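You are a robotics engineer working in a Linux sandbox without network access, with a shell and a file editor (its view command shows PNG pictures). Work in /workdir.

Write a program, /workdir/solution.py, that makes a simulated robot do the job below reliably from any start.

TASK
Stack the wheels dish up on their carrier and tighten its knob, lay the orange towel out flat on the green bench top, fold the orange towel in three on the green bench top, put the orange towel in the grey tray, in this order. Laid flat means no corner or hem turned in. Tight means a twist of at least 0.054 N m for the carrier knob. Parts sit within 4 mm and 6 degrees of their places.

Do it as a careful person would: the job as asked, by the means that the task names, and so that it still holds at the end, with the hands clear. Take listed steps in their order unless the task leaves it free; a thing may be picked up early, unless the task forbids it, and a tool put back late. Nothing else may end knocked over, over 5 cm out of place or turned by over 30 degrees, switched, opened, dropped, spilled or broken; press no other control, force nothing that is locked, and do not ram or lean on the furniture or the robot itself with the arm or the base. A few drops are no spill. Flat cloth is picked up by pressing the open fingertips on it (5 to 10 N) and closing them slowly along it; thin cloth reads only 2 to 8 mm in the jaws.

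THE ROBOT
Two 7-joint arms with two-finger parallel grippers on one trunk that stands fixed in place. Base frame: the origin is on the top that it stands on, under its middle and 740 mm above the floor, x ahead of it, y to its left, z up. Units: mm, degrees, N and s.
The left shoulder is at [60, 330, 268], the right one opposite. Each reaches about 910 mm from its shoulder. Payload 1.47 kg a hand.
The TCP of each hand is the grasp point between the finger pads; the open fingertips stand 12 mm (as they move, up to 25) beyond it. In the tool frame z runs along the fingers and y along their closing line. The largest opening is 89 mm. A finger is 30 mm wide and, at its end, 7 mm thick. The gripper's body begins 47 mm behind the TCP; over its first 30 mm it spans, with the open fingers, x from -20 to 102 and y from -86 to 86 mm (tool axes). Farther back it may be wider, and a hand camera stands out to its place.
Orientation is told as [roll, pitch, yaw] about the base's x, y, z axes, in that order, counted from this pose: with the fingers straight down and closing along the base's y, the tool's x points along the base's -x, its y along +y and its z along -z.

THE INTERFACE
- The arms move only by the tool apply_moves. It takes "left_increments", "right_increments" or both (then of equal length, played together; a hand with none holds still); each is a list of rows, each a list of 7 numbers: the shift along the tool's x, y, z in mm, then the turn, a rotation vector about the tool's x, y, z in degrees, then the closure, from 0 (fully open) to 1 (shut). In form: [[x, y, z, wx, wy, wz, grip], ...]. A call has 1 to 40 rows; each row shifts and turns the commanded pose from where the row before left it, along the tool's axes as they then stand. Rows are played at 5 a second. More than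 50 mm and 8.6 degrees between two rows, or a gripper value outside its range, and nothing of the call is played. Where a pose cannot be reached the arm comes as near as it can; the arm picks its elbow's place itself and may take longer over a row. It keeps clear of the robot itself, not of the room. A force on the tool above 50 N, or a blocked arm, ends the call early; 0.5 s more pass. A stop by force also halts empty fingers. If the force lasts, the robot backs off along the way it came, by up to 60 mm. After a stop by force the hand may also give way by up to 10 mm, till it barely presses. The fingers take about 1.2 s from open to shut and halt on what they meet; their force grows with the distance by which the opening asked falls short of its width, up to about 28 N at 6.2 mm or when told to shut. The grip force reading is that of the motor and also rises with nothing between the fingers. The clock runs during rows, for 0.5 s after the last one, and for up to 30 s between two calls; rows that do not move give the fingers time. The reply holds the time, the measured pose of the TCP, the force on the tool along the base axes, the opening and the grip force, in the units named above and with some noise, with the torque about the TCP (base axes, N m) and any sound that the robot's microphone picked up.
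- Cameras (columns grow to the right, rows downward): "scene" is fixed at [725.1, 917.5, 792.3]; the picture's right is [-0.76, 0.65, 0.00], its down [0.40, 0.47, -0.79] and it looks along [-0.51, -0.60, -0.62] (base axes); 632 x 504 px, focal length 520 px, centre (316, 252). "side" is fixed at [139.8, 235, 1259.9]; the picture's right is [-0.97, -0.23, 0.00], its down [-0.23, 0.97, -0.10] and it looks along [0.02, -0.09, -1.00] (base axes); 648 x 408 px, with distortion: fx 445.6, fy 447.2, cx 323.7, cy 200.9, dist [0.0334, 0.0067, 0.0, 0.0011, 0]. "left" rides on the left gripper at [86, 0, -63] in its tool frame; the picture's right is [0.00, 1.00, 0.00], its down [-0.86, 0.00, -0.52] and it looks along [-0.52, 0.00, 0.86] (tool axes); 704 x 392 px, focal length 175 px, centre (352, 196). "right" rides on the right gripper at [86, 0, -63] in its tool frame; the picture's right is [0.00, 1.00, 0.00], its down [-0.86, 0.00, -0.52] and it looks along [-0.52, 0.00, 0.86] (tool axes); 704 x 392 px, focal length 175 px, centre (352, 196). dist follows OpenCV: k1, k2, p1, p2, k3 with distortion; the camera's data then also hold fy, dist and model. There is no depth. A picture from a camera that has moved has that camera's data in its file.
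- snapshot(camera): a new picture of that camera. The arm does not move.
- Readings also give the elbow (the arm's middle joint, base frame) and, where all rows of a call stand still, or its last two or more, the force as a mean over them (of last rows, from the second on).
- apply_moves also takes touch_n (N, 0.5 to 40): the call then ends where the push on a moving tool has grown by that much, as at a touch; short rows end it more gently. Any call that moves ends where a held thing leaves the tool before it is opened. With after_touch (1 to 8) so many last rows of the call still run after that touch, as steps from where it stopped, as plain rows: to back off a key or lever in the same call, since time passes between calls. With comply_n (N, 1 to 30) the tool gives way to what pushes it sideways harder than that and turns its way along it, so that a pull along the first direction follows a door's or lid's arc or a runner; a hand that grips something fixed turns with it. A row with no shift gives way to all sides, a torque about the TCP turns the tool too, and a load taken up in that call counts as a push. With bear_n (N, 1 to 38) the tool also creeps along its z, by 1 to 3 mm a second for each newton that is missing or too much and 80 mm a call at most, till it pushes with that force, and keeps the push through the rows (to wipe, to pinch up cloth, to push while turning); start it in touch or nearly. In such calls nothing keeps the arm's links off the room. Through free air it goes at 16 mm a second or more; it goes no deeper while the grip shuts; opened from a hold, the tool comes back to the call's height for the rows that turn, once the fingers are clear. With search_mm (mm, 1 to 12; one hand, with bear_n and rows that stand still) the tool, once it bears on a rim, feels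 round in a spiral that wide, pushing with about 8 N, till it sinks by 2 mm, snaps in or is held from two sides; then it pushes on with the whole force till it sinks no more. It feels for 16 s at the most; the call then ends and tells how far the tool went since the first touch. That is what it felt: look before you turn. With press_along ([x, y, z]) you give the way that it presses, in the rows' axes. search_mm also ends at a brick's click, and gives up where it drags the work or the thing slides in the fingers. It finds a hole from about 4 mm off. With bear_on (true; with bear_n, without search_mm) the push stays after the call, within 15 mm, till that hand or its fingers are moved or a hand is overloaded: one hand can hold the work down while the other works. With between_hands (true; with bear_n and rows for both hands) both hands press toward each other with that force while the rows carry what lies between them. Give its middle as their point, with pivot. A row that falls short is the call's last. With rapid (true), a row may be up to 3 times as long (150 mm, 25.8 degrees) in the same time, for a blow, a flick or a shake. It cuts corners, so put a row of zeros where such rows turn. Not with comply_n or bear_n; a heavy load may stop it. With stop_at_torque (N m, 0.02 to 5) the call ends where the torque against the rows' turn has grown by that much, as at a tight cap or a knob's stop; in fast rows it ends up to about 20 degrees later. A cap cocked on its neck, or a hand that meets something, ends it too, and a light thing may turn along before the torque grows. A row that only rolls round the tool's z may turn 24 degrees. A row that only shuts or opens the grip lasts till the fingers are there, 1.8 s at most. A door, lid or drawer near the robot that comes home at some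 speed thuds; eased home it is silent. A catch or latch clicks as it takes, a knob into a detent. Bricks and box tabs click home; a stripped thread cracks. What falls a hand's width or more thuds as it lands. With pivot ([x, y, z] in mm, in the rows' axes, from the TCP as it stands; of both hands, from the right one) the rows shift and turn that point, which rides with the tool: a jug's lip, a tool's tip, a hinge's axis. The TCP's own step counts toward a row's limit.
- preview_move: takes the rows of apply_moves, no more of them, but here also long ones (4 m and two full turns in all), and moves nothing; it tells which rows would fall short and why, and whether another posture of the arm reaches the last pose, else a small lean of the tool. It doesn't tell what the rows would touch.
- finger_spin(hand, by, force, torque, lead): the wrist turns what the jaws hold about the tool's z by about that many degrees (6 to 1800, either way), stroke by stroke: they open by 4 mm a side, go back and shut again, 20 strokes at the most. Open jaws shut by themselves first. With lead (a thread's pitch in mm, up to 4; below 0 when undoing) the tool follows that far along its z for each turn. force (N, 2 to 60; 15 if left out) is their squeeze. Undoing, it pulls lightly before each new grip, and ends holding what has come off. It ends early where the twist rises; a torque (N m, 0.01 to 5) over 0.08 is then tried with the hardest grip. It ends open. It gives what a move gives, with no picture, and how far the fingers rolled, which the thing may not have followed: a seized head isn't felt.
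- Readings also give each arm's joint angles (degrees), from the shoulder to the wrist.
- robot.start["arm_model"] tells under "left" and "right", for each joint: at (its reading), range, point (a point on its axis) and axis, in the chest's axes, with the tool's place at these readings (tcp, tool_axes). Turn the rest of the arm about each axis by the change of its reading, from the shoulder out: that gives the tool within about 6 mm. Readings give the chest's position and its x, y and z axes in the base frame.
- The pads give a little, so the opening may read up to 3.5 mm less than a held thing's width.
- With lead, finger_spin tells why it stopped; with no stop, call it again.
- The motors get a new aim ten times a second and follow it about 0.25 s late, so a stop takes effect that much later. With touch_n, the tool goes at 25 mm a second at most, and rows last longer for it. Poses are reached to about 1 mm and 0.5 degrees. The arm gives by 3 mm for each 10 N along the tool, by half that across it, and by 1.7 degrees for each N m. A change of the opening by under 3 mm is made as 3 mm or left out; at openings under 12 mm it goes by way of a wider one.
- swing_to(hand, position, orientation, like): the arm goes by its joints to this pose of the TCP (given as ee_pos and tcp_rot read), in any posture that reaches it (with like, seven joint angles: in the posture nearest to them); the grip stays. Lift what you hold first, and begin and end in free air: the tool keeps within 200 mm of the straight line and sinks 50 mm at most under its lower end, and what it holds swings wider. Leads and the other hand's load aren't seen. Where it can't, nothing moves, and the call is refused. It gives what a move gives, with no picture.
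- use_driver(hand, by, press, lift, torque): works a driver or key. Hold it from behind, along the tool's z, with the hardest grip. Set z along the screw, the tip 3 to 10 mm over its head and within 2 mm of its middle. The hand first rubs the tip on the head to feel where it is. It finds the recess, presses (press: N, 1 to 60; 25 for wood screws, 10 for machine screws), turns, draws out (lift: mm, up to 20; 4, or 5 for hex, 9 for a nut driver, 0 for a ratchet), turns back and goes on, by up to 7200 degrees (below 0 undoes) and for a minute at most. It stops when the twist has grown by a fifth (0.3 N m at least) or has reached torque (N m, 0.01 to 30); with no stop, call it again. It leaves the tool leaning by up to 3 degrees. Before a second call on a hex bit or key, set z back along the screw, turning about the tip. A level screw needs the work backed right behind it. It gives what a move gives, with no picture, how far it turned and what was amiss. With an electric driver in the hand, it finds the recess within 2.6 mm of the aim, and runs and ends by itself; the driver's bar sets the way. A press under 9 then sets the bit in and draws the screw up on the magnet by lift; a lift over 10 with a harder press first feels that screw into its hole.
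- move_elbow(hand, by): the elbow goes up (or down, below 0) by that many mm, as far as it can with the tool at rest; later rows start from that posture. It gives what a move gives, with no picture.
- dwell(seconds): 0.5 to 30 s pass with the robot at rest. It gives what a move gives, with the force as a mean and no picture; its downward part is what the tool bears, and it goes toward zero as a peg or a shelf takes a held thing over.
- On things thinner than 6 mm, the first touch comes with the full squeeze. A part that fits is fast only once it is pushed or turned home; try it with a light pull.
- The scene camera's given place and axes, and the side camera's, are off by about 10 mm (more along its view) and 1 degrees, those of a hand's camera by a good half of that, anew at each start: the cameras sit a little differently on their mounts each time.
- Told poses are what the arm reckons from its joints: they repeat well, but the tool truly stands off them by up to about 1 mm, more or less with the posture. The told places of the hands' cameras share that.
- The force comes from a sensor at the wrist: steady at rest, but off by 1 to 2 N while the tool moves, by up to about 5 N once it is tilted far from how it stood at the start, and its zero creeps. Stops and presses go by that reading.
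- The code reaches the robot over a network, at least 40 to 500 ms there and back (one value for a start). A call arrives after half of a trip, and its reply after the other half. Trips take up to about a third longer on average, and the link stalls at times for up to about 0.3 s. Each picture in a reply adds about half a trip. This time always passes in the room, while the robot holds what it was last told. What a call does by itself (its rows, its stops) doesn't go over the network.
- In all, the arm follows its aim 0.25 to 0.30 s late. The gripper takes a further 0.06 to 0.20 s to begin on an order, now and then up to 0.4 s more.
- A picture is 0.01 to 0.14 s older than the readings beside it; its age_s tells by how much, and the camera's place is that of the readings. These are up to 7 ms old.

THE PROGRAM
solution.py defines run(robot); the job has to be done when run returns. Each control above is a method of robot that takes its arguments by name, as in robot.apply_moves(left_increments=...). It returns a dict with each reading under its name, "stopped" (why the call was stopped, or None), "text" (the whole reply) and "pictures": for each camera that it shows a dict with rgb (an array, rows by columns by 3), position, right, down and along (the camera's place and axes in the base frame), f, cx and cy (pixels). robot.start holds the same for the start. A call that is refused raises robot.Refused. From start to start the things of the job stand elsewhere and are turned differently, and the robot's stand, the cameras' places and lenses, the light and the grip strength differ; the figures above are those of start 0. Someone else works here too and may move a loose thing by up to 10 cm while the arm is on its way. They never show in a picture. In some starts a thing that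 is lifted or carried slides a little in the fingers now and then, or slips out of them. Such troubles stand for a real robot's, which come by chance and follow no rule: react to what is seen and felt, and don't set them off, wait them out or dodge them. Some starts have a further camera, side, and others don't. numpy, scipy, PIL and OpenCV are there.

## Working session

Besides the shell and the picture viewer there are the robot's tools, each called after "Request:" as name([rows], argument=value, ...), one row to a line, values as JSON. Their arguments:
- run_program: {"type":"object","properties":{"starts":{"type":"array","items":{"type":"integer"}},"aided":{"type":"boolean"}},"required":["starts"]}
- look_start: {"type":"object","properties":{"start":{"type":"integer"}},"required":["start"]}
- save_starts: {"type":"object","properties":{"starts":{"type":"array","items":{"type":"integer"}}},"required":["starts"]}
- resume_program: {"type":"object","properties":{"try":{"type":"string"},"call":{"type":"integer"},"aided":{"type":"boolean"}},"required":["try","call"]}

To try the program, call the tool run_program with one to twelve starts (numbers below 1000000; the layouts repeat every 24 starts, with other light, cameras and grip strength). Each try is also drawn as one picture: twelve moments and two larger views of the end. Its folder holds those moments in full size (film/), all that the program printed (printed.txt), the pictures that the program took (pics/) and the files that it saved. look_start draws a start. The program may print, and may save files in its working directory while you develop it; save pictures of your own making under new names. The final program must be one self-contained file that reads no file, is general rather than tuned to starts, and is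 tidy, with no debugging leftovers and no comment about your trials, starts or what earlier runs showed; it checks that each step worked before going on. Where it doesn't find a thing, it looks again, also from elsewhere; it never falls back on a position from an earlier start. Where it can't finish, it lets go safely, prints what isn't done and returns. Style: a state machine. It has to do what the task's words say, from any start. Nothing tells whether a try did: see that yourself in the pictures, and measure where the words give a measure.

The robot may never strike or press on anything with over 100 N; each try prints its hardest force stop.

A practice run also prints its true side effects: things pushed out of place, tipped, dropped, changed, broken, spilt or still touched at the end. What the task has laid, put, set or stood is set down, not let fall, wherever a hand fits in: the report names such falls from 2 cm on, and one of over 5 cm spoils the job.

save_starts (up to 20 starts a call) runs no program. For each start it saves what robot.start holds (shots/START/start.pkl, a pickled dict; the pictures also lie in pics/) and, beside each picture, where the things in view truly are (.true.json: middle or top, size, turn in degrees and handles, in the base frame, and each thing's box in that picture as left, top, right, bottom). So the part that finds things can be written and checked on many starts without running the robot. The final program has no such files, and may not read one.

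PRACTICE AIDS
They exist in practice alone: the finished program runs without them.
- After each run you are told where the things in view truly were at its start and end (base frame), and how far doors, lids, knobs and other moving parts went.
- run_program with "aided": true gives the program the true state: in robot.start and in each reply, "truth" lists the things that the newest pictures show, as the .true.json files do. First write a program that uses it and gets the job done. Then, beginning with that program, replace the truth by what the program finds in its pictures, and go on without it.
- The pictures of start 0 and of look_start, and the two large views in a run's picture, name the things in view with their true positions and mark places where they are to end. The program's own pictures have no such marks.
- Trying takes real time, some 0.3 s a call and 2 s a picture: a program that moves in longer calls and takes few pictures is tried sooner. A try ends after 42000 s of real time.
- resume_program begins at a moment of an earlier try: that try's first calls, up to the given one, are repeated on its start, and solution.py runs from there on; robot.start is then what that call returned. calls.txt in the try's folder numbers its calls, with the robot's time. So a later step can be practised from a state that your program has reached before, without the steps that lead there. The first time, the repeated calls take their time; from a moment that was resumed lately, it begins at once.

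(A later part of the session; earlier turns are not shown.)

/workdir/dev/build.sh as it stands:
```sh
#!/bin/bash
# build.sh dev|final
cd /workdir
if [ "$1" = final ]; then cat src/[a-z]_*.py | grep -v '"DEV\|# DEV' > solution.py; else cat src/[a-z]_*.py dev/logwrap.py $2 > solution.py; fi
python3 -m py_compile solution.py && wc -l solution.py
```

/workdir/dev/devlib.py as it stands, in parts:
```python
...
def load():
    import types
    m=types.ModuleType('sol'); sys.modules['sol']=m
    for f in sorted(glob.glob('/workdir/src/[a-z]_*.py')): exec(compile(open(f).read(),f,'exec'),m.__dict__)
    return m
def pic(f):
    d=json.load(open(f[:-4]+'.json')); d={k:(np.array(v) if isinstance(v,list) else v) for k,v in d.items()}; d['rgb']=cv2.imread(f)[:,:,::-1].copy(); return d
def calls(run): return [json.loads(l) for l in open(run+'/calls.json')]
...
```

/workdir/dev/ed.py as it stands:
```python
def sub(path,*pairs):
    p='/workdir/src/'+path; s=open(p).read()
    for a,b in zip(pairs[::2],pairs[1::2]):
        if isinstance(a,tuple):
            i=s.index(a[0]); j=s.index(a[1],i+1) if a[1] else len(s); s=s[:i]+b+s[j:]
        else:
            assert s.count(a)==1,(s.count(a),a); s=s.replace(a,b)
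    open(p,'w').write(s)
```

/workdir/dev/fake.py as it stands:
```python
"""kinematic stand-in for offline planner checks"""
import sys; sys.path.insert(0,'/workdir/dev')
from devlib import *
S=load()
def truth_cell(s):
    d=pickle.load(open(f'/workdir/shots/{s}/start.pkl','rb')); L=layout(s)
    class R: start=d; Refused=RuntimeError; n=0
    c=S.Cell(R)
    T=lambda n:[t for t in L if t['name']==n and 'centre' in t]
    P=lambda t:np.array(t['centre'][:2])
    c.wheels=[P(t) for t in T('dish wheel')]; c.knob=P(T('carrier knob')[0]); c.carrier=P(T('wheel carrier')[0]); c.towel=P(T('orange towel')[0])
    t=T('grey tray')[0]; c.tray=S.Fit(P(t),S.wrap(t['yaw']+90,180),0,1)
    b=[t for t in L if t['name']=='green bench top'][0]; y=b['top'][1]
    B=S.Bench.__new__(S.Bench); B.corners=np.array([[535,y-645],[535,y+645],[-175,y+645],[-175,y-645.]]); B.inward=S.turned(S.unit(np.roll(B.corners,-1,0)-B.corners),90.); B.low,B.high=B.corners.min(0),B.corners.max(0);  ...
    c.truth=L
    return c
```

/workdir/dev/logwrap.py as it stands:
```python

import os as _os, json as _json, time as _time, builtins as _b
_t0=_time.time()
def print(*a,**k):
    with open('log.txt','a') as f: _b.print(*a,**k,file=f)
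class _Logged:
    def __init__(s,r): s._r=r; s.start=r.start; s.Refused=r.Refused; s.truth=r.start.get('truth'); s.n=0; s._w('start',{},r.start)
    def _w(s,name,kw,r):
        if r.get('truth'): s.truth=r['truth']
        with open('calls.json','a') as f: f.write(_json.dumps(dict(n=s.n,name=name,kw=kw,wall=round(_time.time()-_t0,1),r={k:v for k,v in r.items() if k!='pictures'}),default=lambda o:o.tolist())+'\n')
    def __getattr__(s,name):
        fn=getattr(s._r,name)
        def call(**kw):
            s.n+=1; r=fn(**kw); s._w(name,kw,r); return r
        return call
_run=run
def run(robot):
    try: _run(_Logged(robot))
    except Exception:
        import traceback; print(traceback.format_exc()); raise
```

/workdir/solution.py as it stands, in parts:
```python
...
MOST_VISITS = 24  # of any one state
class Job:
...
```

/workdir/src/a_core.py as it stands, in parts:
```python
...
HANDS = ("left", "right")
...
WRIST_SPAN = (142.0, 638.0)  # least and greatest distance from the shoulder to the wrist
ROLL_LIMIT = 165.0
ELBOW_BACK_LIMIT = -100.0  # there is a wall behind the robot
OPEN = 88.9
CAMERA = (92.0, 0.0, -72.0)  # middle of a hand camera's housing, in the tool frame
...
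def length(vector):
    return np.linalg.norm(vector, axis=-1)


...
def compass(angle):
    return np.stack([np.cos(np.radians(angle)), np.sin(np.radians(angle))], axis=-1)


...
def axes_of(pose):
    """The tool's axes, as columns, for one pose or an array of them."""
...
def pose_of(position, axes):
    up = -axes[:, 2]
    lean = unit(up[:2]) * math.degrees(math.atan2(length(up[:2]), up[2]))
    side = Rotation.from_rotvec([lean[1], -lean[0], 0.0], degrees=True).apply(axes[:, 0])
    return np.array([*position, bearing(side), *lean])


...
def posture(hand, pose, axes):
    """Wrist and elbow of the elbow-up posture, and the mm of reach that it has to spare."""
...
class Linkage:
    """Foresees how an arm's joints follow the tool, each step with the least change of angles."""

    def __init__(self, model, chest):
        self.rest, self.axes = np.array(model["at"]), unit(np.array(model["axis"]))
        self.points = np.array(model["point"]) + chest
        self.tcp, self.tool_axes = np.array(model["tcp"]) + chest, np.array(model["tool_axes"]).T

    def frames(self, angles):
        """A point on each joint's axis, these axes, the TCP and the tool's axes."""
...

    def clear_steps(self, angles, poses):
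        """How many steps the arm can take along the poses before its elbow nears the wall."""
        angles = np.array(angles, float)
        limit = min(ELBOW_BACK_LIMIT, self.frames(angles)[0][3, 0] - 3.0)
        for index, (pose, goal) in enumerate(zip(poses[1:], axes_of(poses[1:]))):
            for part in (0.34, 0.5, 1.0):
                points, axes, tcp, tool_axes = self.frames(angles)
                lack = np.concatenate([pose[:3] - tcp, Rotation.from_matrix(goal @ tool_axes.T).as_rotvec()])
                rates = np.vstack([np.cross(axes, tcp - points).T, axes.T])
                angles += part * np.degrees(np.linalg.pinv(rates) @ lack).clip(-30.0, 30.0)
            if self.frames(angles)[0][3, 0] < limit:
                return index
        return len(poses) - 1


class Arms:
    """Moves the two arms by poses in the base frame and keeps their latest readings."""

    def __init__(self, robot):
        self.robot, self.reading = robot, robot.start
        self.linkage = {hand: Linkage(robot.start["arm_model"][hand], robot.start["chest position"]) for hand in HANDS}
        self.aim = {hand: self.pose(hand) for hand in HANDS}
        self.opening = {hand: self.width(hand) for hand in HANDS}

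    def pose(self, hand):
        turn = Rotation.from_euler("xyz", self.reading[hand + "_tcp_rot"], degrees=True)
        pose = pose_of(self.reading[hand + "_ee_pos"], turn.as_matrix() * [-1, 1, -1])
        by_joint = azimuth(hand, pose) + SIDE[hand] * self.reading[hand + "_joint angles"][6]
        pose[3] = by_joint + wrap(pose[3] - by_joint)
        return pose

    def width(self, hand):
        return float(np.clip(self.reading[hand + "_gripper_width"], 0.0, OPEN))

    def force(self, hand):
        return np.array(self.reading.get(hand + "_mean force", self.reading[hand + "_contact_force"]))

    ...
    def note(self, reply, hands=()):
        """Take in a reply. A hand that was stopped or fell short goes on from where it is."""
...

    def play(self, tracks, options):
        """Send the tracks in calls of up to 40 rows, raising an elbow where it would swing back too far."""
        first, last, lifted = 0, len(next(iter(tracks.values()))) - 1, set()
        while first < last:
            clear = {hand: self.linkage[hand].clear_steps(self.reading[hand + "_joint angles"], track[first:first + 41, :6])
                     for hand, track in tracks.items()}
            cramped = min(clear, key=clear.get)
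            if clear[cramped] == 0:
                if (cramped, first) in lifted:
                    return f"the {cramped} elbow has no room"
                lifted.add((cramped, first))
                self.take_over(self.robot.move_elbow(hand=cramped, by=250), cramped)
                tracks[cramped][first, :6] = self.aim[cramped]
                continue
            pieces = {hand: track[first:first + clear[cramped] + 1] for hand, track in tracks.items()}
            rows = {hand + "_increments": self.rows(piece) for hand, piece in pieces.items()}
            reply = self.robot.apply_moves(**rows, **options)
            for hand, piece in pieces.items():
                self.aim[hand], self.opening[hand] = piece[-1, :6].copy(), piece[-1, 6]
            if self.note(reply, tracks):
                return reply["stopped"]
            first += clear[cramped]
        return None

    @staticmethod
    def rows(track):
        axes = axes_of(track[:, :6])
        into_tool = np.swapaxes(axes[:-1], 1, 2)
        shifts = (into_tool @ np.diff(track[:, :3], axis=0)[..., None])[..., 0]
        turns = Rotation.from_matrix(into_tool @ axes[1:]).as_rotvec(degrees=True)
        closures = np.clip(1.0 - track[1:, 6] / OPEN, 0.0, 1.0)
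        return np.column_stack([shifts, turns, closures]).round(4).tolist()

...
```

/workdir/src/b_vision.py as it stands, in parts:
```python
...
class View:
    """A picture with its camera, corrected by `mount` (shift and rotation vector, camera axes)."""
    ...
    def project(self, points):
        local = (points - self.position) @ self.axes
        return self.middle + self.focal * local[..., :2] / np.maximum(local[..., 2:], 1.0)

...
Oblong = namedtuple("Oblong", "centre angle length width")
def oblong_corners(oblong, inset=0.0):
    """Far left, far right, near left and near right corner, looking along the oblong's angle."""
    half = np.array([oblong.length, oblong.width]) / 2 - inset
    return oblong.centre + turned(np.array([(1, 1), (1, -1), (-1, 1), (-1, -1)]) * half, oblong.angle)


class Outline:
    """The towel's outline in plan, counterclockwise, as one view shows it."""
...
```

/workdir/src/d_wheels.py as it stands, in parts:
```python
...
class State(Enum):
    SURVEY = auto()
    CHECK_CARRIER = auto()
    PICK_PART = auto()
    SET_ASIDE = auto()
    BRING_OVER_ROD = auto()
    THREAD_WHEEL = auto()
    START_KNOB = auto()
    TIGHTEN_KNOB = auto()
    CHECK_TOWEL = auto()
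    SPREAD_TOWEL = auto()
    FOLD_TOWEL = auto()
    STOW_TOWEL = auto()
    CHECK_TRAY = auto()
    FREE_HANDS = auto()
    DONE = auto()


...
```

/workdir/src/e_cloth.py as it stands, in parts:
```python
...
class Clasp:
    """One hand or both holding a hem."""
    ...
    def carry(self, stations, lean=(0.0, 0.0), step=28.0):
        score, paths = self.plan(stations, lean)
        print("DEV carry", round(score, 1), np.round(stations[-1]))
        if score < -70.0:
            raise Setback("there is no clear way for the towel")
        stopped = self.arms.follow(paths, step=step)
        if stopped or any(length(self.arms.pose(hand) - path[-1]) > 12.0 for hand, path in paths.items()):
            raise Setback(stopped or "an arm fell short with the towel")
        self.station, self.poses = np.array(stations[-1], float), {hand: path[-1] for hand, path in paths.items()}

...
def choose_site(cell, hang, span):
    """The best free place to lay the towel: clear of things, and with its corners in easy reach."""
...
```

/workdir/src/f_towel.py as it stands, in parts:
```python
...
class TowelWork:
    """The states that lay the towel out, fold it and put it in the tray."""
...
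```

View /workdir/tmp/a.png

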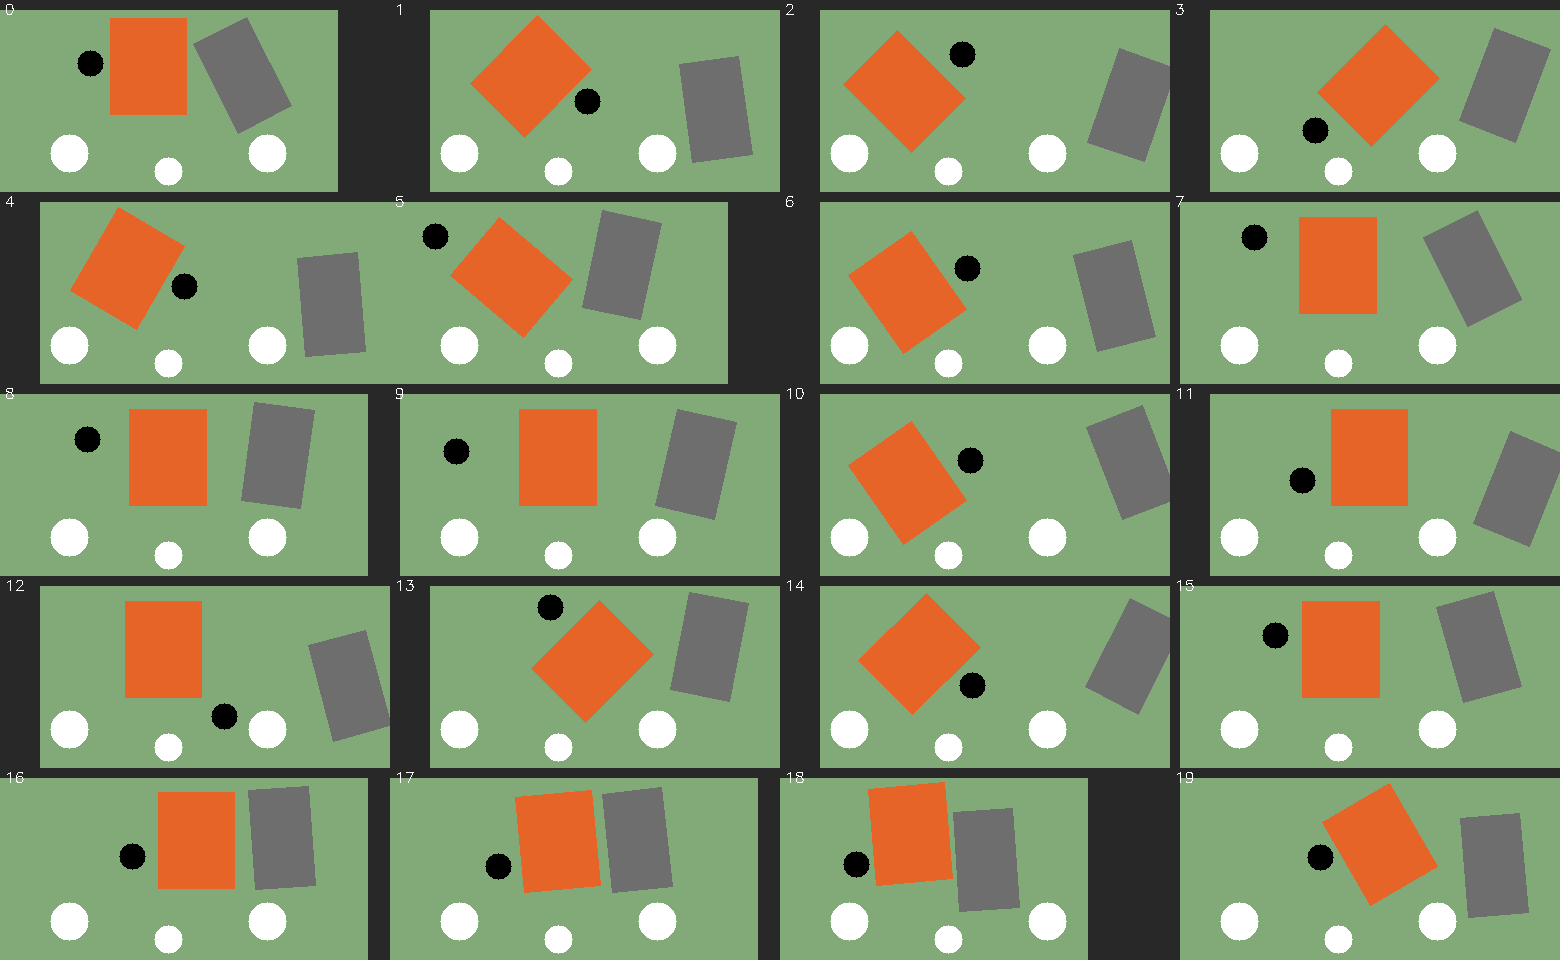

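```bash
cd /workdir; cat > dev/dry.py <<'E'
"""kinematic dry run of the towel states (no physics): catches coding errors and reach trouble"""
import sys,time; sys.path.insert(0,'/workdir/dev')
from fake import *
from scipy.spatial.transform import Rotation as Rot
class Fake:
    Refused=RuntimeError
    def __init__(s,c,start):
        s.c=c; s.start=start; s.n=0; s.t=0; s.L=c.arms.linkage; s.q={h:np.array(start[h+'_joint angles'],float) for h in S.HANDS}
        s.p={h:c.arms.aim[h][:3].copy() for h in S.HANDS}; s.R={h:S.axes_of(c.arms.aim[h]) for h in S.HANDS}; s.w={h:88.9 for h in S.HANDS}; s.warn=set()
        s.rng={h:np.array(start['arm_model'][h]['range']) for h in S.HANDS}
    def ik(s,h,null=0):
        for k in range(4):
            P,A,t,R=s.L[h].frames(s.q[h]); e=np.r_[s.p[h]-t,Rot.from_matrix(s.R[h]@R.T).as_rotvec()]; J=np.vstack([np.cross(A,t-P).T,A.T]); Ji=np.linalg.pinv(J)
            g=np.r_[np.cross(A[:3],P[3]-P[:3])[:,2],0,0,0,0]; d=(np.eye(7)-Ji@J)@g
            s.q[h]+=np.degrees(Ji@e).clip(-30,30)+null*np.clip(d/20,-2,2)
        if np.linalg.norm(e[:3])>5: s.warn.add(f'{h} unreachable {s.state}')
        for j in np.flatnonzero((s.q[h]<s.rng[h][:,0])|(s.q[h]>s.rng[h][:,1])): s.warn.add(f'{h} joint{j+1} {s.state}')
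    def reply(s,stop=None):
        s.n+=1; r=dict(stopped=stop,clock=round(s.t))
        for h in S.HANDS:
            r.update({h+'_ee_pos':list(s.p[h]),h+'_tcp_rot':Rot.from_matrix(s.R[h]*[-1,1,-1]).as_euler('xyz',degrees=True),h+'_gripper_width':max(s.w[h],2.),h+'_contact_force':[0,0,6. if s.p[h][2]<45 else 0],h+'_joint angles':list(s.q[h])})
        return r
    def move_elbow(s,hand,by):
        for k in range(15): s.ik(hand,1)
        s.warn.add('elbow '+s.state); return s.reply()
    def apply_moves(s,**k):
        rows={h:k[h+'_increments'] for h in S.HANDS if h+'_increments' in k}; n=len(next(iter(rows.values()))); s.t+=.8; f=3 if k.get('rapid') else 1
        for i in range(n):
            s.t+=.2
            for h,r in rows.items():
                r=np.array(r[i]); assert np.linalg.norm(r[:3])<=50*f and np.linalg.norm(r[3:6])<=8.6*f,r
                s.p[h]+=s.R[h]@r[:3]; s.R[h]=s.R[h]@Rot.from_rotvec(r[3:6],degrees=True).as_matrix(); s.w[h]=88.9*(1-r[6]); s.ik(h)
            if k.get('touch_n')==2 and np.linalg.norm(s.p['left']-s.p['right'])>230: return s.reply('force')
        return s.reply()
    def snapshot(s,camera):
        s.n+=1; R=s.R[camera]; d=dict(position=s.p[camera]+R@[86,0,-63],right=R[:,1],down=R@[-.856,0,-.517],along=R@[-.517,0,.856],f=175,cx=352,cy=196,rgb=np.zeros((392,704,3),np.uint8))
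        v=S.View(d); im=d['rgb']; im[:]=(110,160,120); t=s.c.tray
        for P,z,col in((S.oblong_corners(S.Oblong(t.centre,t.angle,330,200))[[0,2,3,1]],25,(120,120,120)),(s.poly,2,(190,80,40))):
            cv2.fillPoly(im,[(v.project(np.c_[P,np.full(len(P),z)])*16).astype(np.int32)],col,cv2.LINE_AA,4)
        return dict(pictures={camera:d})
V=json.load(open('/workdir/tmp/towelviews.json'))
for st in map(int,sys.argv[2:]):
    c=truth_cell(st); c.wheels=[]; c.knob=None; c.stacked=4; F=Fake(c,c.robot.start); c.robot=c.arms.robot=F; T=S.TowelWork(c); log=[]
    S.print=(lambda *a:print(*a)) if sys.argv[1]=='v' else (lambda *a:log.append(a[1]) if a[0]=='DEV carry' else None)
    F.poly=S.Outline(S.View(pic(V[str(st)])),c.towel).points if str(st) in V else np.array([t for t in c.truth if 'towel' in t['name']][0]['corners'])[:,:2]
    state=S.State.CHECK_TOWEL; R=lambda o:S.oblong_corners(o,1.5)[[0,2,3,1]]; t0=time.time()
    for k in range(14):
        F.state=state.name
        try: new=getattr(T,state.name.lower())()
        except S.Setback as e: print(st,state.name,e); break
        if state.name=='SPREAD_TOWEL': F.poly=R(S.choose_site(c,320.,255.))
        if state.name=='FOLD_TOWEL': b=T.shape; F.poly=R(b._replace(centre=b.centre+S.compass(b.angle)*53*(1 if T.folds==1 else -1),length=S.FOLDED_LENGTHS[T.folds]))
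        if state.name=='STOW_TOWEL': F.poly=R(S.Oblong(c.tray.centre,c.tray.angle,255,107))
        state=new
        if state.name=='DONE': break
    print(st,state.name,k,'calls',F.n,'t %.0f cpu %.0f'%(F.t,time.time()-t0),[float(x) for x in log],F.warn or '',flush=True)
E
python3 dev/dry.py v 8 2>&1 | cut -c1-200
```

```text
DEV outline [365. -86.  -2. 277. 205.  48.] True
DEV shape 0 71 0.694
DEV corners 2.24 -2 [array([490., -19.]), array([ 422., -174.])]
DEV press {'left': np.float64(0.5), 'right': np.float64(0.5)}
DEV pinch [2.0, 2.0] [array([490., -19.,  24.,  78.,   0.,   0.]), array([ 422., -174.,   24., -114.,   -0.,   -0.])]
DEV carry 0.0 [365. -86. 335.  66. 169.]
DEV site [325.   0.   0. 229.]
DEV carry -0.2 [460.   0.   4.  90. 229.]
DEV outline [325.  -1.   0. 318. 253.  99.] True
DEV shape 0 2 0.999
DEV press {'left': np.float64(0.5), 'right': np.float64(0.5)}
DEV pinch [2.0, 2.0] [array([472., 111.,  24.,  90.,  -0.,   0.]), array([ 472., -112.,   24.,  -90.,    0.,   -0.])]
DEV carry 0.0 [322.  -1.   6.  90. 223.]
DEV outline [272.   0. -90. 252. 212.  65.] True
DEV shape 1 2 0.997
DEV press {'left': np.float64(0.5), 'right': np.float64(0.5)}
DEV pinch [2.0, 2.0] [array([178., 111.,  24.,  90.,   0.,   0.]), array([ 179., -111.,   24.,  -90.,    0.,   -0.])]
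DEV carry 0.0 [328.   0.   6.  90. 222.]
DEV outline [325.   0. -90. 250. 104.  32.] True
DEV shape 2 2 0.995
DEV press {'right': np.float64(0.5)}
DEV pinch [2.0] [array([ 325., -108.,   24.,   -0.,    0.,   -0.])]
DEV carry -0.5 [ 431. -380.   12.  262.    0.]
DEV outline [ 330. -365.   -8.  259.  109.   34.] True
DEV shape 2 3 0.985
8 DONE 8 calls 42 t 97 cpu 20 [] {'elbow SPREAD_TOWEL'}
```

```bash
cd /workdir; (python3 dev/dry.py q 0 1 2 3 4 5 6 7 8 9 > /tmp/d1.txt 2>&1 &) ; python3 dev/dry.py q 10 11 12 13 14 15 16 17 18 19 > /tmp/d2.txt 2>&1; sleep 20; cat /tmp/d1.txt /tmp/d2.txt | cut -c1-260
```

```text
0 DONE 8 calls 45 t 96 cpu 18 [-1.4, -0.2, -2.0, -2.5, -0.4] {'elbow SPREAD_TOWEL', 'left joint7 FOLD_TOWEL'}
1 DONE 8 calls 47 t 112 cpu 20 [-1.1, -3.1, 0.0, -1.2, -0.3] {'elbow STOW_TOWEL', 'elbow SPREAD_TOWEL', 'left unreachable FOLD_TOWEL'}
2 DONE 10 calls 61 t 158 cpu 29 [-3.3, -1.8, -1.5, -4.0, -2.4, -4.3, -0.1] {'elbow SPREAD_TOWEL'}
3 DONE 8 calls 51 t 109 cpu 21 [-1.4, -2.6, -1.8, -2.0, -0.4] {'elbow STOW_TOWEL', 'elbow SPREAD_TOWEL', 'right unreachable STOW_TOWEL'}
4 SPREAD_TOWEL the right elbow has no room
4 SPREAD_TOWEL 1 calls 4 t 7 cpu 1 [] {'elbow SPREAD_TOWEL'}
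5 DONE 8 calls 45 t 107 cpu 19 [0.0, -2.5, -3.1, -2.0, -0.1] {'elbow SPREAD_TOWEL'}
6 DONE 8 calls 52 t 123 cpu 22 [-2.8, -1.6, -3.1, -4.8, 0.0] {'elbow STOW_TOWEL', 'right joint3 STOW_TOWEL', 'elbow FOLD_TOWEL', 'right joint1 STOW_TOWEL', 'elbow CHECK_TOWEL', 'right joint1 CHECK_TRAY'}
7 DONE 8 calls 42 t 94 cpu 19 [-0.7, -3.4, 0.0, 0.0, 0.0] {'elbow STOW_TOWEL'}
8 DONE 8 calls 42 t 97 cpu 20 [0.0, -0.2, 0.0, 0.0, -0.5] {'elbow SPREAD_TOWEL'}
9 DONE 8 calls 42 t 102 cpu 19 [-1.3, -3.8, 0.0, 0.0, -0.5] {'right joint2 STOW_TOWEL', 'right joint1 STOW_TOWEL', 'right joint2 CHECK_TRAY', 'right joint6 CHECK_TRAY', 'right joint6 STOW_TOWEL', 'right joint1 CHECK_TRAY'}
10 DONE 8 calls 46 t 116 cpu 20 [-1.3, -3.8, -3.1, -3.8, 0.0] {'elbow SPREAD_TOWEL'}
11 STOW_TOWEL the right elbow has no room
11 STOW_TOWEL 7 calls 44 t 94 cpu 18 [-2.2, -3.9, 0.0, -0.9, -0.4] {'elbow SPREAD_TOWEL', 'elbow STOW_TOWEL'}
12 DONE 8 calls 45 t 102 cpu 20 [-0.1, -0.6, 0.0, 0.0, -0.0] {'elbow SPREAD_TOWEL', 'elbow STOW_TOWEL'}
13 DONE 8 calls 49 t 102 cpu 19 [-3.1, -1.4, -2.3, -0.9, -0.4] {'elbow SPREAD_TOWEL', 'elbow STOW_TOWEL'}
14 DONE 8 calls 44 t 113 cpu 23 [-1.0, -3.4, -1.1, 0.0, 0.0] {'left joint1 CHECK_TOWEL', 'elbow SPREAD_TOWEL'}
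15 DONE 8 calls 43 t 100 cpu 19 [-1.5, -0.7, -1.4, -1.0, 0.0] {'left unreachable CHECK_TOWEL', 'elbow STOW_TOWEL'}
16 DONE 8 calls 45 t 97 cpu 17 [0.0, -0.8, -0.3, -0.9, -0.4] {'elbow SPREAD_TOWEL', 'elbow STOW_TOWEL'}
17 DONE 8 calls 43 t 96 cpu 16 [-0.1, -6.9, -0.2, 0.0, -0.3] {'elbow STOW_TOWEL', 'left unreachable FOLD_TOWEL'}
18 DONE 8 calls 47 t 100 cpu 18 [-1.2, -3.1, 0.0, -0.9, 0.0] {'left joint3 SPREAD_TOWEL', 'elbow FOLD_TOWEL', 'elbow STOW_TOWEL'}
19 DONE 8 calls 45 t 108 cpu 18 [0.0, -3.5, -1.6, -0.7, -0.5] {'right joint2 STOW_TOWEL', 'right joint2 CHECK_TRAY', 'right joint6 CHECK_TRAY'}
```

```bash
cd /workdir; python3 - <<'E'
import sys; sys.path.insert(0,'dev')
from fake import *
c=truth_cell(0); A=c.arms; print(c.robot.start['arm_model']['right']['range'])
for run in sorted(glob.glob('runs/005*')):
    D=[]
    for k in calls(run)[:150]:
        if 'left_ee_pos' in k['r']:
            A.reading=k['r']
            for h in S.HANDS:
                p=A.pose(h); D.append(np.linalg.norm(S.posture(h,p,S.axes_of(p))[1]-k['r'][h+'_elbow']))
    print(run[5:],np.percentile(D,[10,50,75,90,100]))
E
cat > /tmp/dd.py <<'E'
src=open('/workdir/dev/dry.py').read().replace("            if k.get('touch_n')==2","            if s.state=='STOW_TOWEL' and 'right' in rows and i%4==0: print(s.n,i,S.pose_of(s.p['right'],s.R['right']).round(),s.q['right'].round(),s.L['right'].frames(s.q['right'])[0][3].round())\n            if k.get('touch_n')==2")
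exec(src)
E
python3 /tmp/dd.py q 9
```

```text
[[-175.0, 175.0], [-116.0, 118.0], [-175.0, 175.0], [-3.0, 181.0], [-175.0, 175.0], [-95.0, 178.0], [-175.0, 175.0]]
005_start0 [ 23.2 120.8 120.9 134.  271. ]
005_start1 [ 34.5  56.   64.9  77.4 157.6]
005_start10 [ 15.7  52.4  52.4  68.1 128.5]
005_start12 [  3.2  56.3  61.   61.  129. ]
005_start14 [ 1.1 45.  54.3 54.3 80.2]
005_start16 [ 27.7 132.5 183.1 183.2 217.8]
005_start17 [  9.9  55.3 105.3 106.  212.7]
005_start18 [  2.8  92.5 202.1 203.1 302.9]
005_start19 [  9.1  77.2 182.6 182.8 271.2]
005_start3 [ 27.6  43.2  96.3 112.8 173.7]
005_start5 [  7.5  89.9 137.6 138.9 186.6]
005_start8 [  7.2  85.6 111.8 111.9 168.8]
31 0 [317. -46. 249.   6.   0.   0.] [127. -47. -61. 128. -41.  82.  77.] [ 217. -461.  485.]
31 4 [ 401. -271.  264.   41.    0.    0.] [102. -74. -54. 129. -54. 105.  20.] [ 160. -589.  377.]
31 8 [ 333. -476.  280.   77.    0.    0.] [ 82. -96. -41. 130. -59. 130. -37.] [  51. -627.  276.]
33 0 [ 356. -436.  256.   67.    0.    0.] [ 84. -94. -47. 133. -60. 123. -23.] [  66. -627.  282.]
33 4 [ 382. -246.  158.   29.    0.    0.] [101. -82. -66. 144. -66.  97.  39.] [ 164. -602.  329.]
33 8 [ 325. -106.   84.    0.    0.    0.] [125. -72. -81. 146. -72.  80.  91.] [ 261. -525.  368.]
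35 0 [ 325. -106.   69.    0.    0.    0.] [126. -72. -84. 147. -75.  78.  92.] [ 264. -524.  364.]
35 4 [ 325. -106.   31.    0.    0.    0.] [128. -73. -91. 147. -81.  75.  93.] [ 272. -520.  355.]
36 0 [ 325. -106.   24.    0.    0.    0.] [128. -73. -92. 147. -82.  74.  93.] [ 274. -519.  353.]
36 4 [ 325. -106.   24.    0.    0.    0.] [128. -73. -92. 147. -82.  74.  93.] [ 274. -519.  353.]
37 0 [ 325. -106.   42.    0.    0.    0.] [127. -72. -89. 147. -79.  76.  93.] [ 270. -521.  358.]
37 4 [325. -90. 110.   0.   0.   0.] [128. -70. -77. 143. -68.  82.  92.] [ 269. -512.  377.]
37 8 [325. -62. 182.   0.   0.   0.] [134. -67. -68. 135. -59.  88.  92.] [ 277. -484.  402.]
37 12 [325. -12. 267.   0.   0.   0.] [145. -59. -64. 119. -51.  94.  92.] [ 282. -428.  440.]
37 16 [314. -26. 296.   5.   0.   0.] [143. -59. -59. 118. -48.  98.  88.] [ 278. -436.  441.]
37 20 [287. -93. 298.  17.   0.   0.] [134. -69. -49. 128. -47. 105.  79.] [ 269. -490.  407.]
37 24 [ 255. -173.  298.   31.    0.    0.] [126. -81. -39. 137. -43. 114.  66.] [ 252. -541.  352.]
37 28 [ 228. -248.  297.   46.   12.   12.] [124. -84. -40. 134. -31. 129.  56.] [ 250. -549.  336.]
37 32 [ 210. -318.  294.   58.   32.    4.] [ 116. -102.  -44.  132.  -20.  136.   47.] [ 222. -579.  246.]
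37 36 [ 184. -386.  287.   70.   36.    0.] [ 109. -113.  -41.  132.  -11.  145.   40.] [ 186. -588.  190.]
38 0 [ 164. -431.  269.   77.   24.  -12.] [ 106. -125.  -25.  134.  -10.  151.   30.] [ 157. -580.  139.]
38 4 [ 209. -444.  230.   77.    0.  -12.] [ 118. -133.   -4.  140.  -28.  160.   16.] [ 179. -550.  106.]
38 8 [ 274. -459.  188.   77.    0.  -12.] [ 132. -140.    3.  137.  -46.  172.    7.] [ 211. -502.   77.]
38 12 [ 329. -466.  140.   77.    0.    0.] [ 166. -142.   25.  138.  -67.  197.    3.] [ 267. -403.   67.]
38 16 [ 366. -475.   86.   77.    0.    0.] [ 187. -140.   44.  129.  -56.  213.   22.] [ 281. -340.   68.]
39 0 [ 400. -482.   36.   77.    0.    0.] [ 194. -139.   52.  121.  -49.  223.   32.] [ 280. -318.   67.]
39 4 [ 400. -482.   83.   77.    0.    0.] [ 188. -135.   46.  121.  -55.  218.   27.] [ 297. -333.   87.]
9 DONE 8 calls 42 t 102 cpu 18 [-1.3, -3.8, 0.0, 0.0, -0.5] {'right joint2 CHECK_TRAY', 'right joint1 STOW_TOWEL', 'right joint6 STOW_TOWEL', 'right joint2 STOW_TOWEL', 'right joint1 CHECK_TRAY', 'right joint6 CHECK_TRAY'}
```

```bash
cd /workdir; python3 - <<'E'
import sys; sys.path.insert(0,'/workdir/dev')
from ed import sub
sub('a_core.py',
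'''    def __init__(self, model, chest):
        self.rest,''','''    def __init__(self, hand, model, chest):
        self.hand, self.rest,''',
'self.axes = np.array(model["at"])','self.axes = hand, np.array(model["at"])',
'Linkage(robot.start["arm_model"][hand], robot.start["chest position"]) for hand in HANDS}','Linkage(hand, robot.start["arm_model"][hand], robot.start["chest position"])\n                        for hand in HANDS}',
('    def clear_steps','class Arms'),'''    def clear_steps(self, angles, poses):
        """How many steps the arm can take along the poses before its elbow swings aside or nears the wall."""
        angles, goals, elbows = np.array(angles, float), axes_of(poses), []
        for pose, goal in zip(poses, goals):
            for part in (0.34, 0.5, 1.0):
                points, axes, tcp, tool_axes = self.frames(angles)
                lack = np.concatenate([pose[:3] - tcp, Rotation.from_matrix(goal @ tool_axes.T).as_rotvec()])
                rates = np.vstack([np.cross(axes, tcp - points).T, axes.T])
                angles += part * np.degrees(np.linalg.pinv(rates) @ lack).clip(-30.0, 30.0)
            elbows.append(self.frames(angles)[0][3])
        ahead, aside = np.array(elbows)[:, 0], length(elbows - posture(self.hand, poses, goals)[1])
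        cramped = (ahead < min(ELBOW_BACK_LIMIT, ahead[0] - 3.0)) | (aside > max(ELBOW_SWING_LIMIT, aside[0] + 15.0))
        return cramped.argmax() - 1 if cramped.any() else len(poses) - 1


''',
'ROLL_LIMIT = 165.0\n','ROLL_LIMIT = 165.0\nELBOW_SWING_LIMIT = 110.0  # from its highest place\n',
('    def play(','    @staticmethod'),'''    def play(self, tracks, options):
        """Send the tracks in calls of up to 40 rows, raising an elbow where it would stray too far."""
        first, last, lifted = 0, len(next(iter(tracks.values()))) - 1, set()
        while first < last:
            clear = {hand: self.linkage[hand].clear_steps(self.reading[hand + "_joint angles"], track[first:first + 41, :6])
                     for hand, track in tracks.items()}
            cramped = next((hand for hand in clear if clear[hand] == 0 and (hand, first) not in lifted), None)
            if cramped:
                lifted.add((cramped, first))
                self.note(self.robot.move_elbow(hand=cramped, by=250), [cramped])
                continue
            count = max(min(clear.values()), 1)
            pieces = {hand: track[first:first + count + 1] for hand, track in tracks.items()}
            rows = {hand + "_increments": self.rows(piece) for hand, piece in pieces.items()}
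            reply = self.robot.apply_moves(**rows, **options)
            for hand, piece in pieces.items():
                self.aim[hand], self.opening[hand] = piece[-1, :6].copy(), piece[-1, 6]
            if self.note(reply, tracks):
                return reply["stopped"]
            first += count
        return None

''')
E
sed -i "s/s.warn.add('elbow '+s.state); return/s.el=getattr(s,'el',0)+1; return/; s/'calls',F.n,/'calls',F.n,'elbows',getattr(F,'el',0),/" dev/dry.py
(python3 dev/dry.py q 0 1 2 3 4 5 6 7 8 9 > /tmp/d1.txt 2>&1 &) ; python3 dev/dry.py q 10 11 12 13 14 15 16 17 18 19 > /tmp/d2.txt 2>&1; sleep 30; cat /tmp/d1.txt /tmp/d2.txt | cut -c1-260
```

```text
0 DONE 8 calls 51 elbows 4 t 100 cpu 20 [-1.4, -0.2, -2.0, -2.5, -0.4] {'left joint7 FOLD_TOWEL'}
1 DONE 8 calls 50 elbows 4 t 113 cpu 14 [-1.1, -3.1, 0.0, -1.2, -0.3] 
2 DONE 10 calls 86 elbows 5 t 176 cpu 31 [-3.3, -1.8, -1.5, -4.0, -2.4, -4.3, -0.1] 
3 DONE 8 calls 70 elbows 9 t 121 cpu 22 [-1.4, -2.6, -1.8, -2.0, -0.4] 
4 DONE 8 calls 90 elbows 10 t 143 cpu 24 [-3.3, -1.4, -2.3, -1.2, -0.8] 
5 DONE 8 calls 56 elbows 3 t 115 cpu 20 [0.0, -2.5, -3.1, -2.0, -0.1] 
6 DONE 8 calls 73 elbows 6 t 137 cpu 23 [-2.8, -1.6, -3.1, -4.8, 0.0] {'right joint3 STOW_TOWEL', 'right joint1 STOW_TOWEL', 'right joint1 CHECK_TRAY'}
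7 DONE 8 calls 53 elbows 2 t 102 cpu 20 [-0.7, -3.4, 0.0, 0.0, 0.0] 
8 DONE 8 calls 50 elbows 3 t 101 cpu 20 [0.0, -0.2, 0.0, 0.0, -0.5] 
9 DONE 8 calls 68 elbows 12 t 113 cpu 21 [-1.3, -3.8, 0.0, 0.0, -0.5] 
10 DONE 8 calls 67 elbows 3 t 132 cpu 22 [-1.3, -3.8, -3.1, -3.8, 0.0] 
11 DONE 8 calls 72 elbows 10 t 119 cpu 13 [-2.2, -3.9, 0.0, -0.9, -0.4] 
12 DONE 8 calls 59 elbows 4 t 112 cpu 21 [-0.1, -0.6, 0.0, 0.0, -0.0] 
13 DONE 8 calls 58 elbows 7 t 106 cpu 20 [-3.1, -1.4, -2.3, -0.9, -0.4] 
14 DONE 8 calls 52 elbows 3 t 118 cpu 23 [-1.0, -3.4, -1.1, 0.0, 0.0] 
15 DONE 8 calls 43 elbows 1 t 100 cpu 19 [-1.5, -0.7, -1.4, -1.0, 0.0] {'left unreachable CHECK_TOWEL'}
16 DONE 8 calls 47 elbows 2 t 99 cpu 20 [0.0, -0.8, -0.3, -0.9, -0.4] 
17 DONE 8 calls 44 elbows 1 t 97 cpu 20 [-0.1, -6.9, -0.2, 0.0, -0.3] {'left unreachable FOLD_TOWEL'}
18 DONE 8 calls 59 elbows 6 t 108 cpu 19 [-1.2, -3.1, 0.0, -0.9, 0.0] 
19 DONE 8 calls 62 elbows 8 t 115 cpu 21 [0.0, -3.5, -1.6, -0.7, -0.5] 
```

```bash
cd /workdir; python3 - <<'E'
import sys; sys.path.insert(0,'/workdir/dev')
from ed import sub
sub('a_core.py',
('    def play(','    @staticmethod'),'''    def play(self, tracks, options):
        """Send the tracks in calls of up to 40 rows, raising an elbow where it would stray too far."""
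        first, last, lifted = 0, len(next(iter(tracks.values()))) - 1, set()
        while first < last:
            clear = {hand: self.linkage[hand].clear_steps(self.reading[hand + "_joint angles"], track[first:first + 41, :6])
                     for hand, track in tracks.items()}
            cramped = min(clear, key=clear.get)
            end = first + max(clear[cramped], int((cramped, first) in lifted))
            if end > first:
                rows = {hand + "_increments": self.rows(track[first:end + 1]) for hand, track in tracks.items()}
                reply = self.robot.apply_moves(**rows, **options)
                for hand, track in tracks.items():
                    self.aim[hand], self.opening[hand] = track[end, :6].copy(), track[end, 6]
                if self.note(reply, tracks):
                    return reply["stopped"]
            if end < min(first + 40, last):
                lifted.add((cramped, end))
                self.note(self.robot.move_elbow(hand=cramped, by=250))
            first = end
        return None

''')
E
cat > dev/x6.py <<'E'

import re as _re
_start=int(_re.search(r'start(\d+)',_os.getcwd()).group(1))
if _start>=24:
    _survey=Job.survey
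    def _skip(self):
        self.carrier.knob_is_tight=True
        return _survey(self)
    Job.survey=_skip
MOST_VISITS.update({State.SPREAD_TOWEL:4,State.FOLD_TOWEL:4,State.FREE_HANDS:4,State.STOW_TOWEL:2,State.SET_ASIDE:6,State.PICK_PART:22,State.TIGHTEN_KNOB:4})
if _start in (32,33,36,0): FOLD_LEAN=35.0
if _start in (56,31): FOLD_STROKE=0.0
if _start in (39,): FOLD_INSETS=(55.0,)
_lg=Clasp.let_go
def _lg2(self,*a):
    self.cell.robot.snapshot(camera=next(iter(self.holds)))
    _lg(self,*a)
    self.cell.robot.snapshot(camera=next(iter(self.holds)))
Clasp.let_go=_lg2
_st=Clasp.stretch
def _st2(self):
    _st(self); self.cell.robot.snapshot(camera='scene')
Clasp.stretch=_st2
E
(python3 dev/dry.py q 0 4 6 9 > /tmp/d1.txt 2>&1 &) ; python3 dev/dry.py q 11 15 17 19 > /tmp/d2.txt 2>&1; sleep 15; cat /tmp/d1.txt /tmp/d2.txt | cut -c1-260; dev/build.sh dev dev/x6.py
```

```text
0 DONE 8 calls 45 elbows 3 t 96 cpu 21 [-1.4, -0.2, -2.0, -2.5, -0.4] {'left joint7 FOLD_TOWEL'}
4 DONE 8 calls 65 elbows 12 t 121 cpu 21 [-3.3, -1.4, -2.3, -1.2, -0.8] 
6 DONE 8 calls 56 elbows 5 t 124 cpu 23 [-2.8, -1.6, -3.1, -4.8, 0.0] 
9 DONE 8 calls 62 elbows 11 t 109 cpu 21 [-1.3, -3.8, 0.0, 0.0, -0.5] 
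11 DONE 8 calls 67 elbows 13 t 113 cpu 21 [-2.2, -3.9, 0.0, -0.9, -0.4] 
15 DONE 8 calls 44 elbows 2 t 100 cpu 19 [-1.5, -0.7, -1.4, -1.0, 0.0] 
17 DONE 8 calls 45 elbows 2 t 97 cpu 21 [-0.1, -6.9, -0.2, 0.0, -0.3] 
19 DONE 8 calls 56 elbows 7 t 111 cpu 21 [0.0, -3.5, -1.6, -0.7, -0.5] 
1778 solution.py
```

```bash
cd /workdir; sed -i 's/(32,33,36,0)/(32,33,40,0)/' dev/x6.py; dev/build.sh dev dev/x6.py
```

```text
1778 solution.py
```

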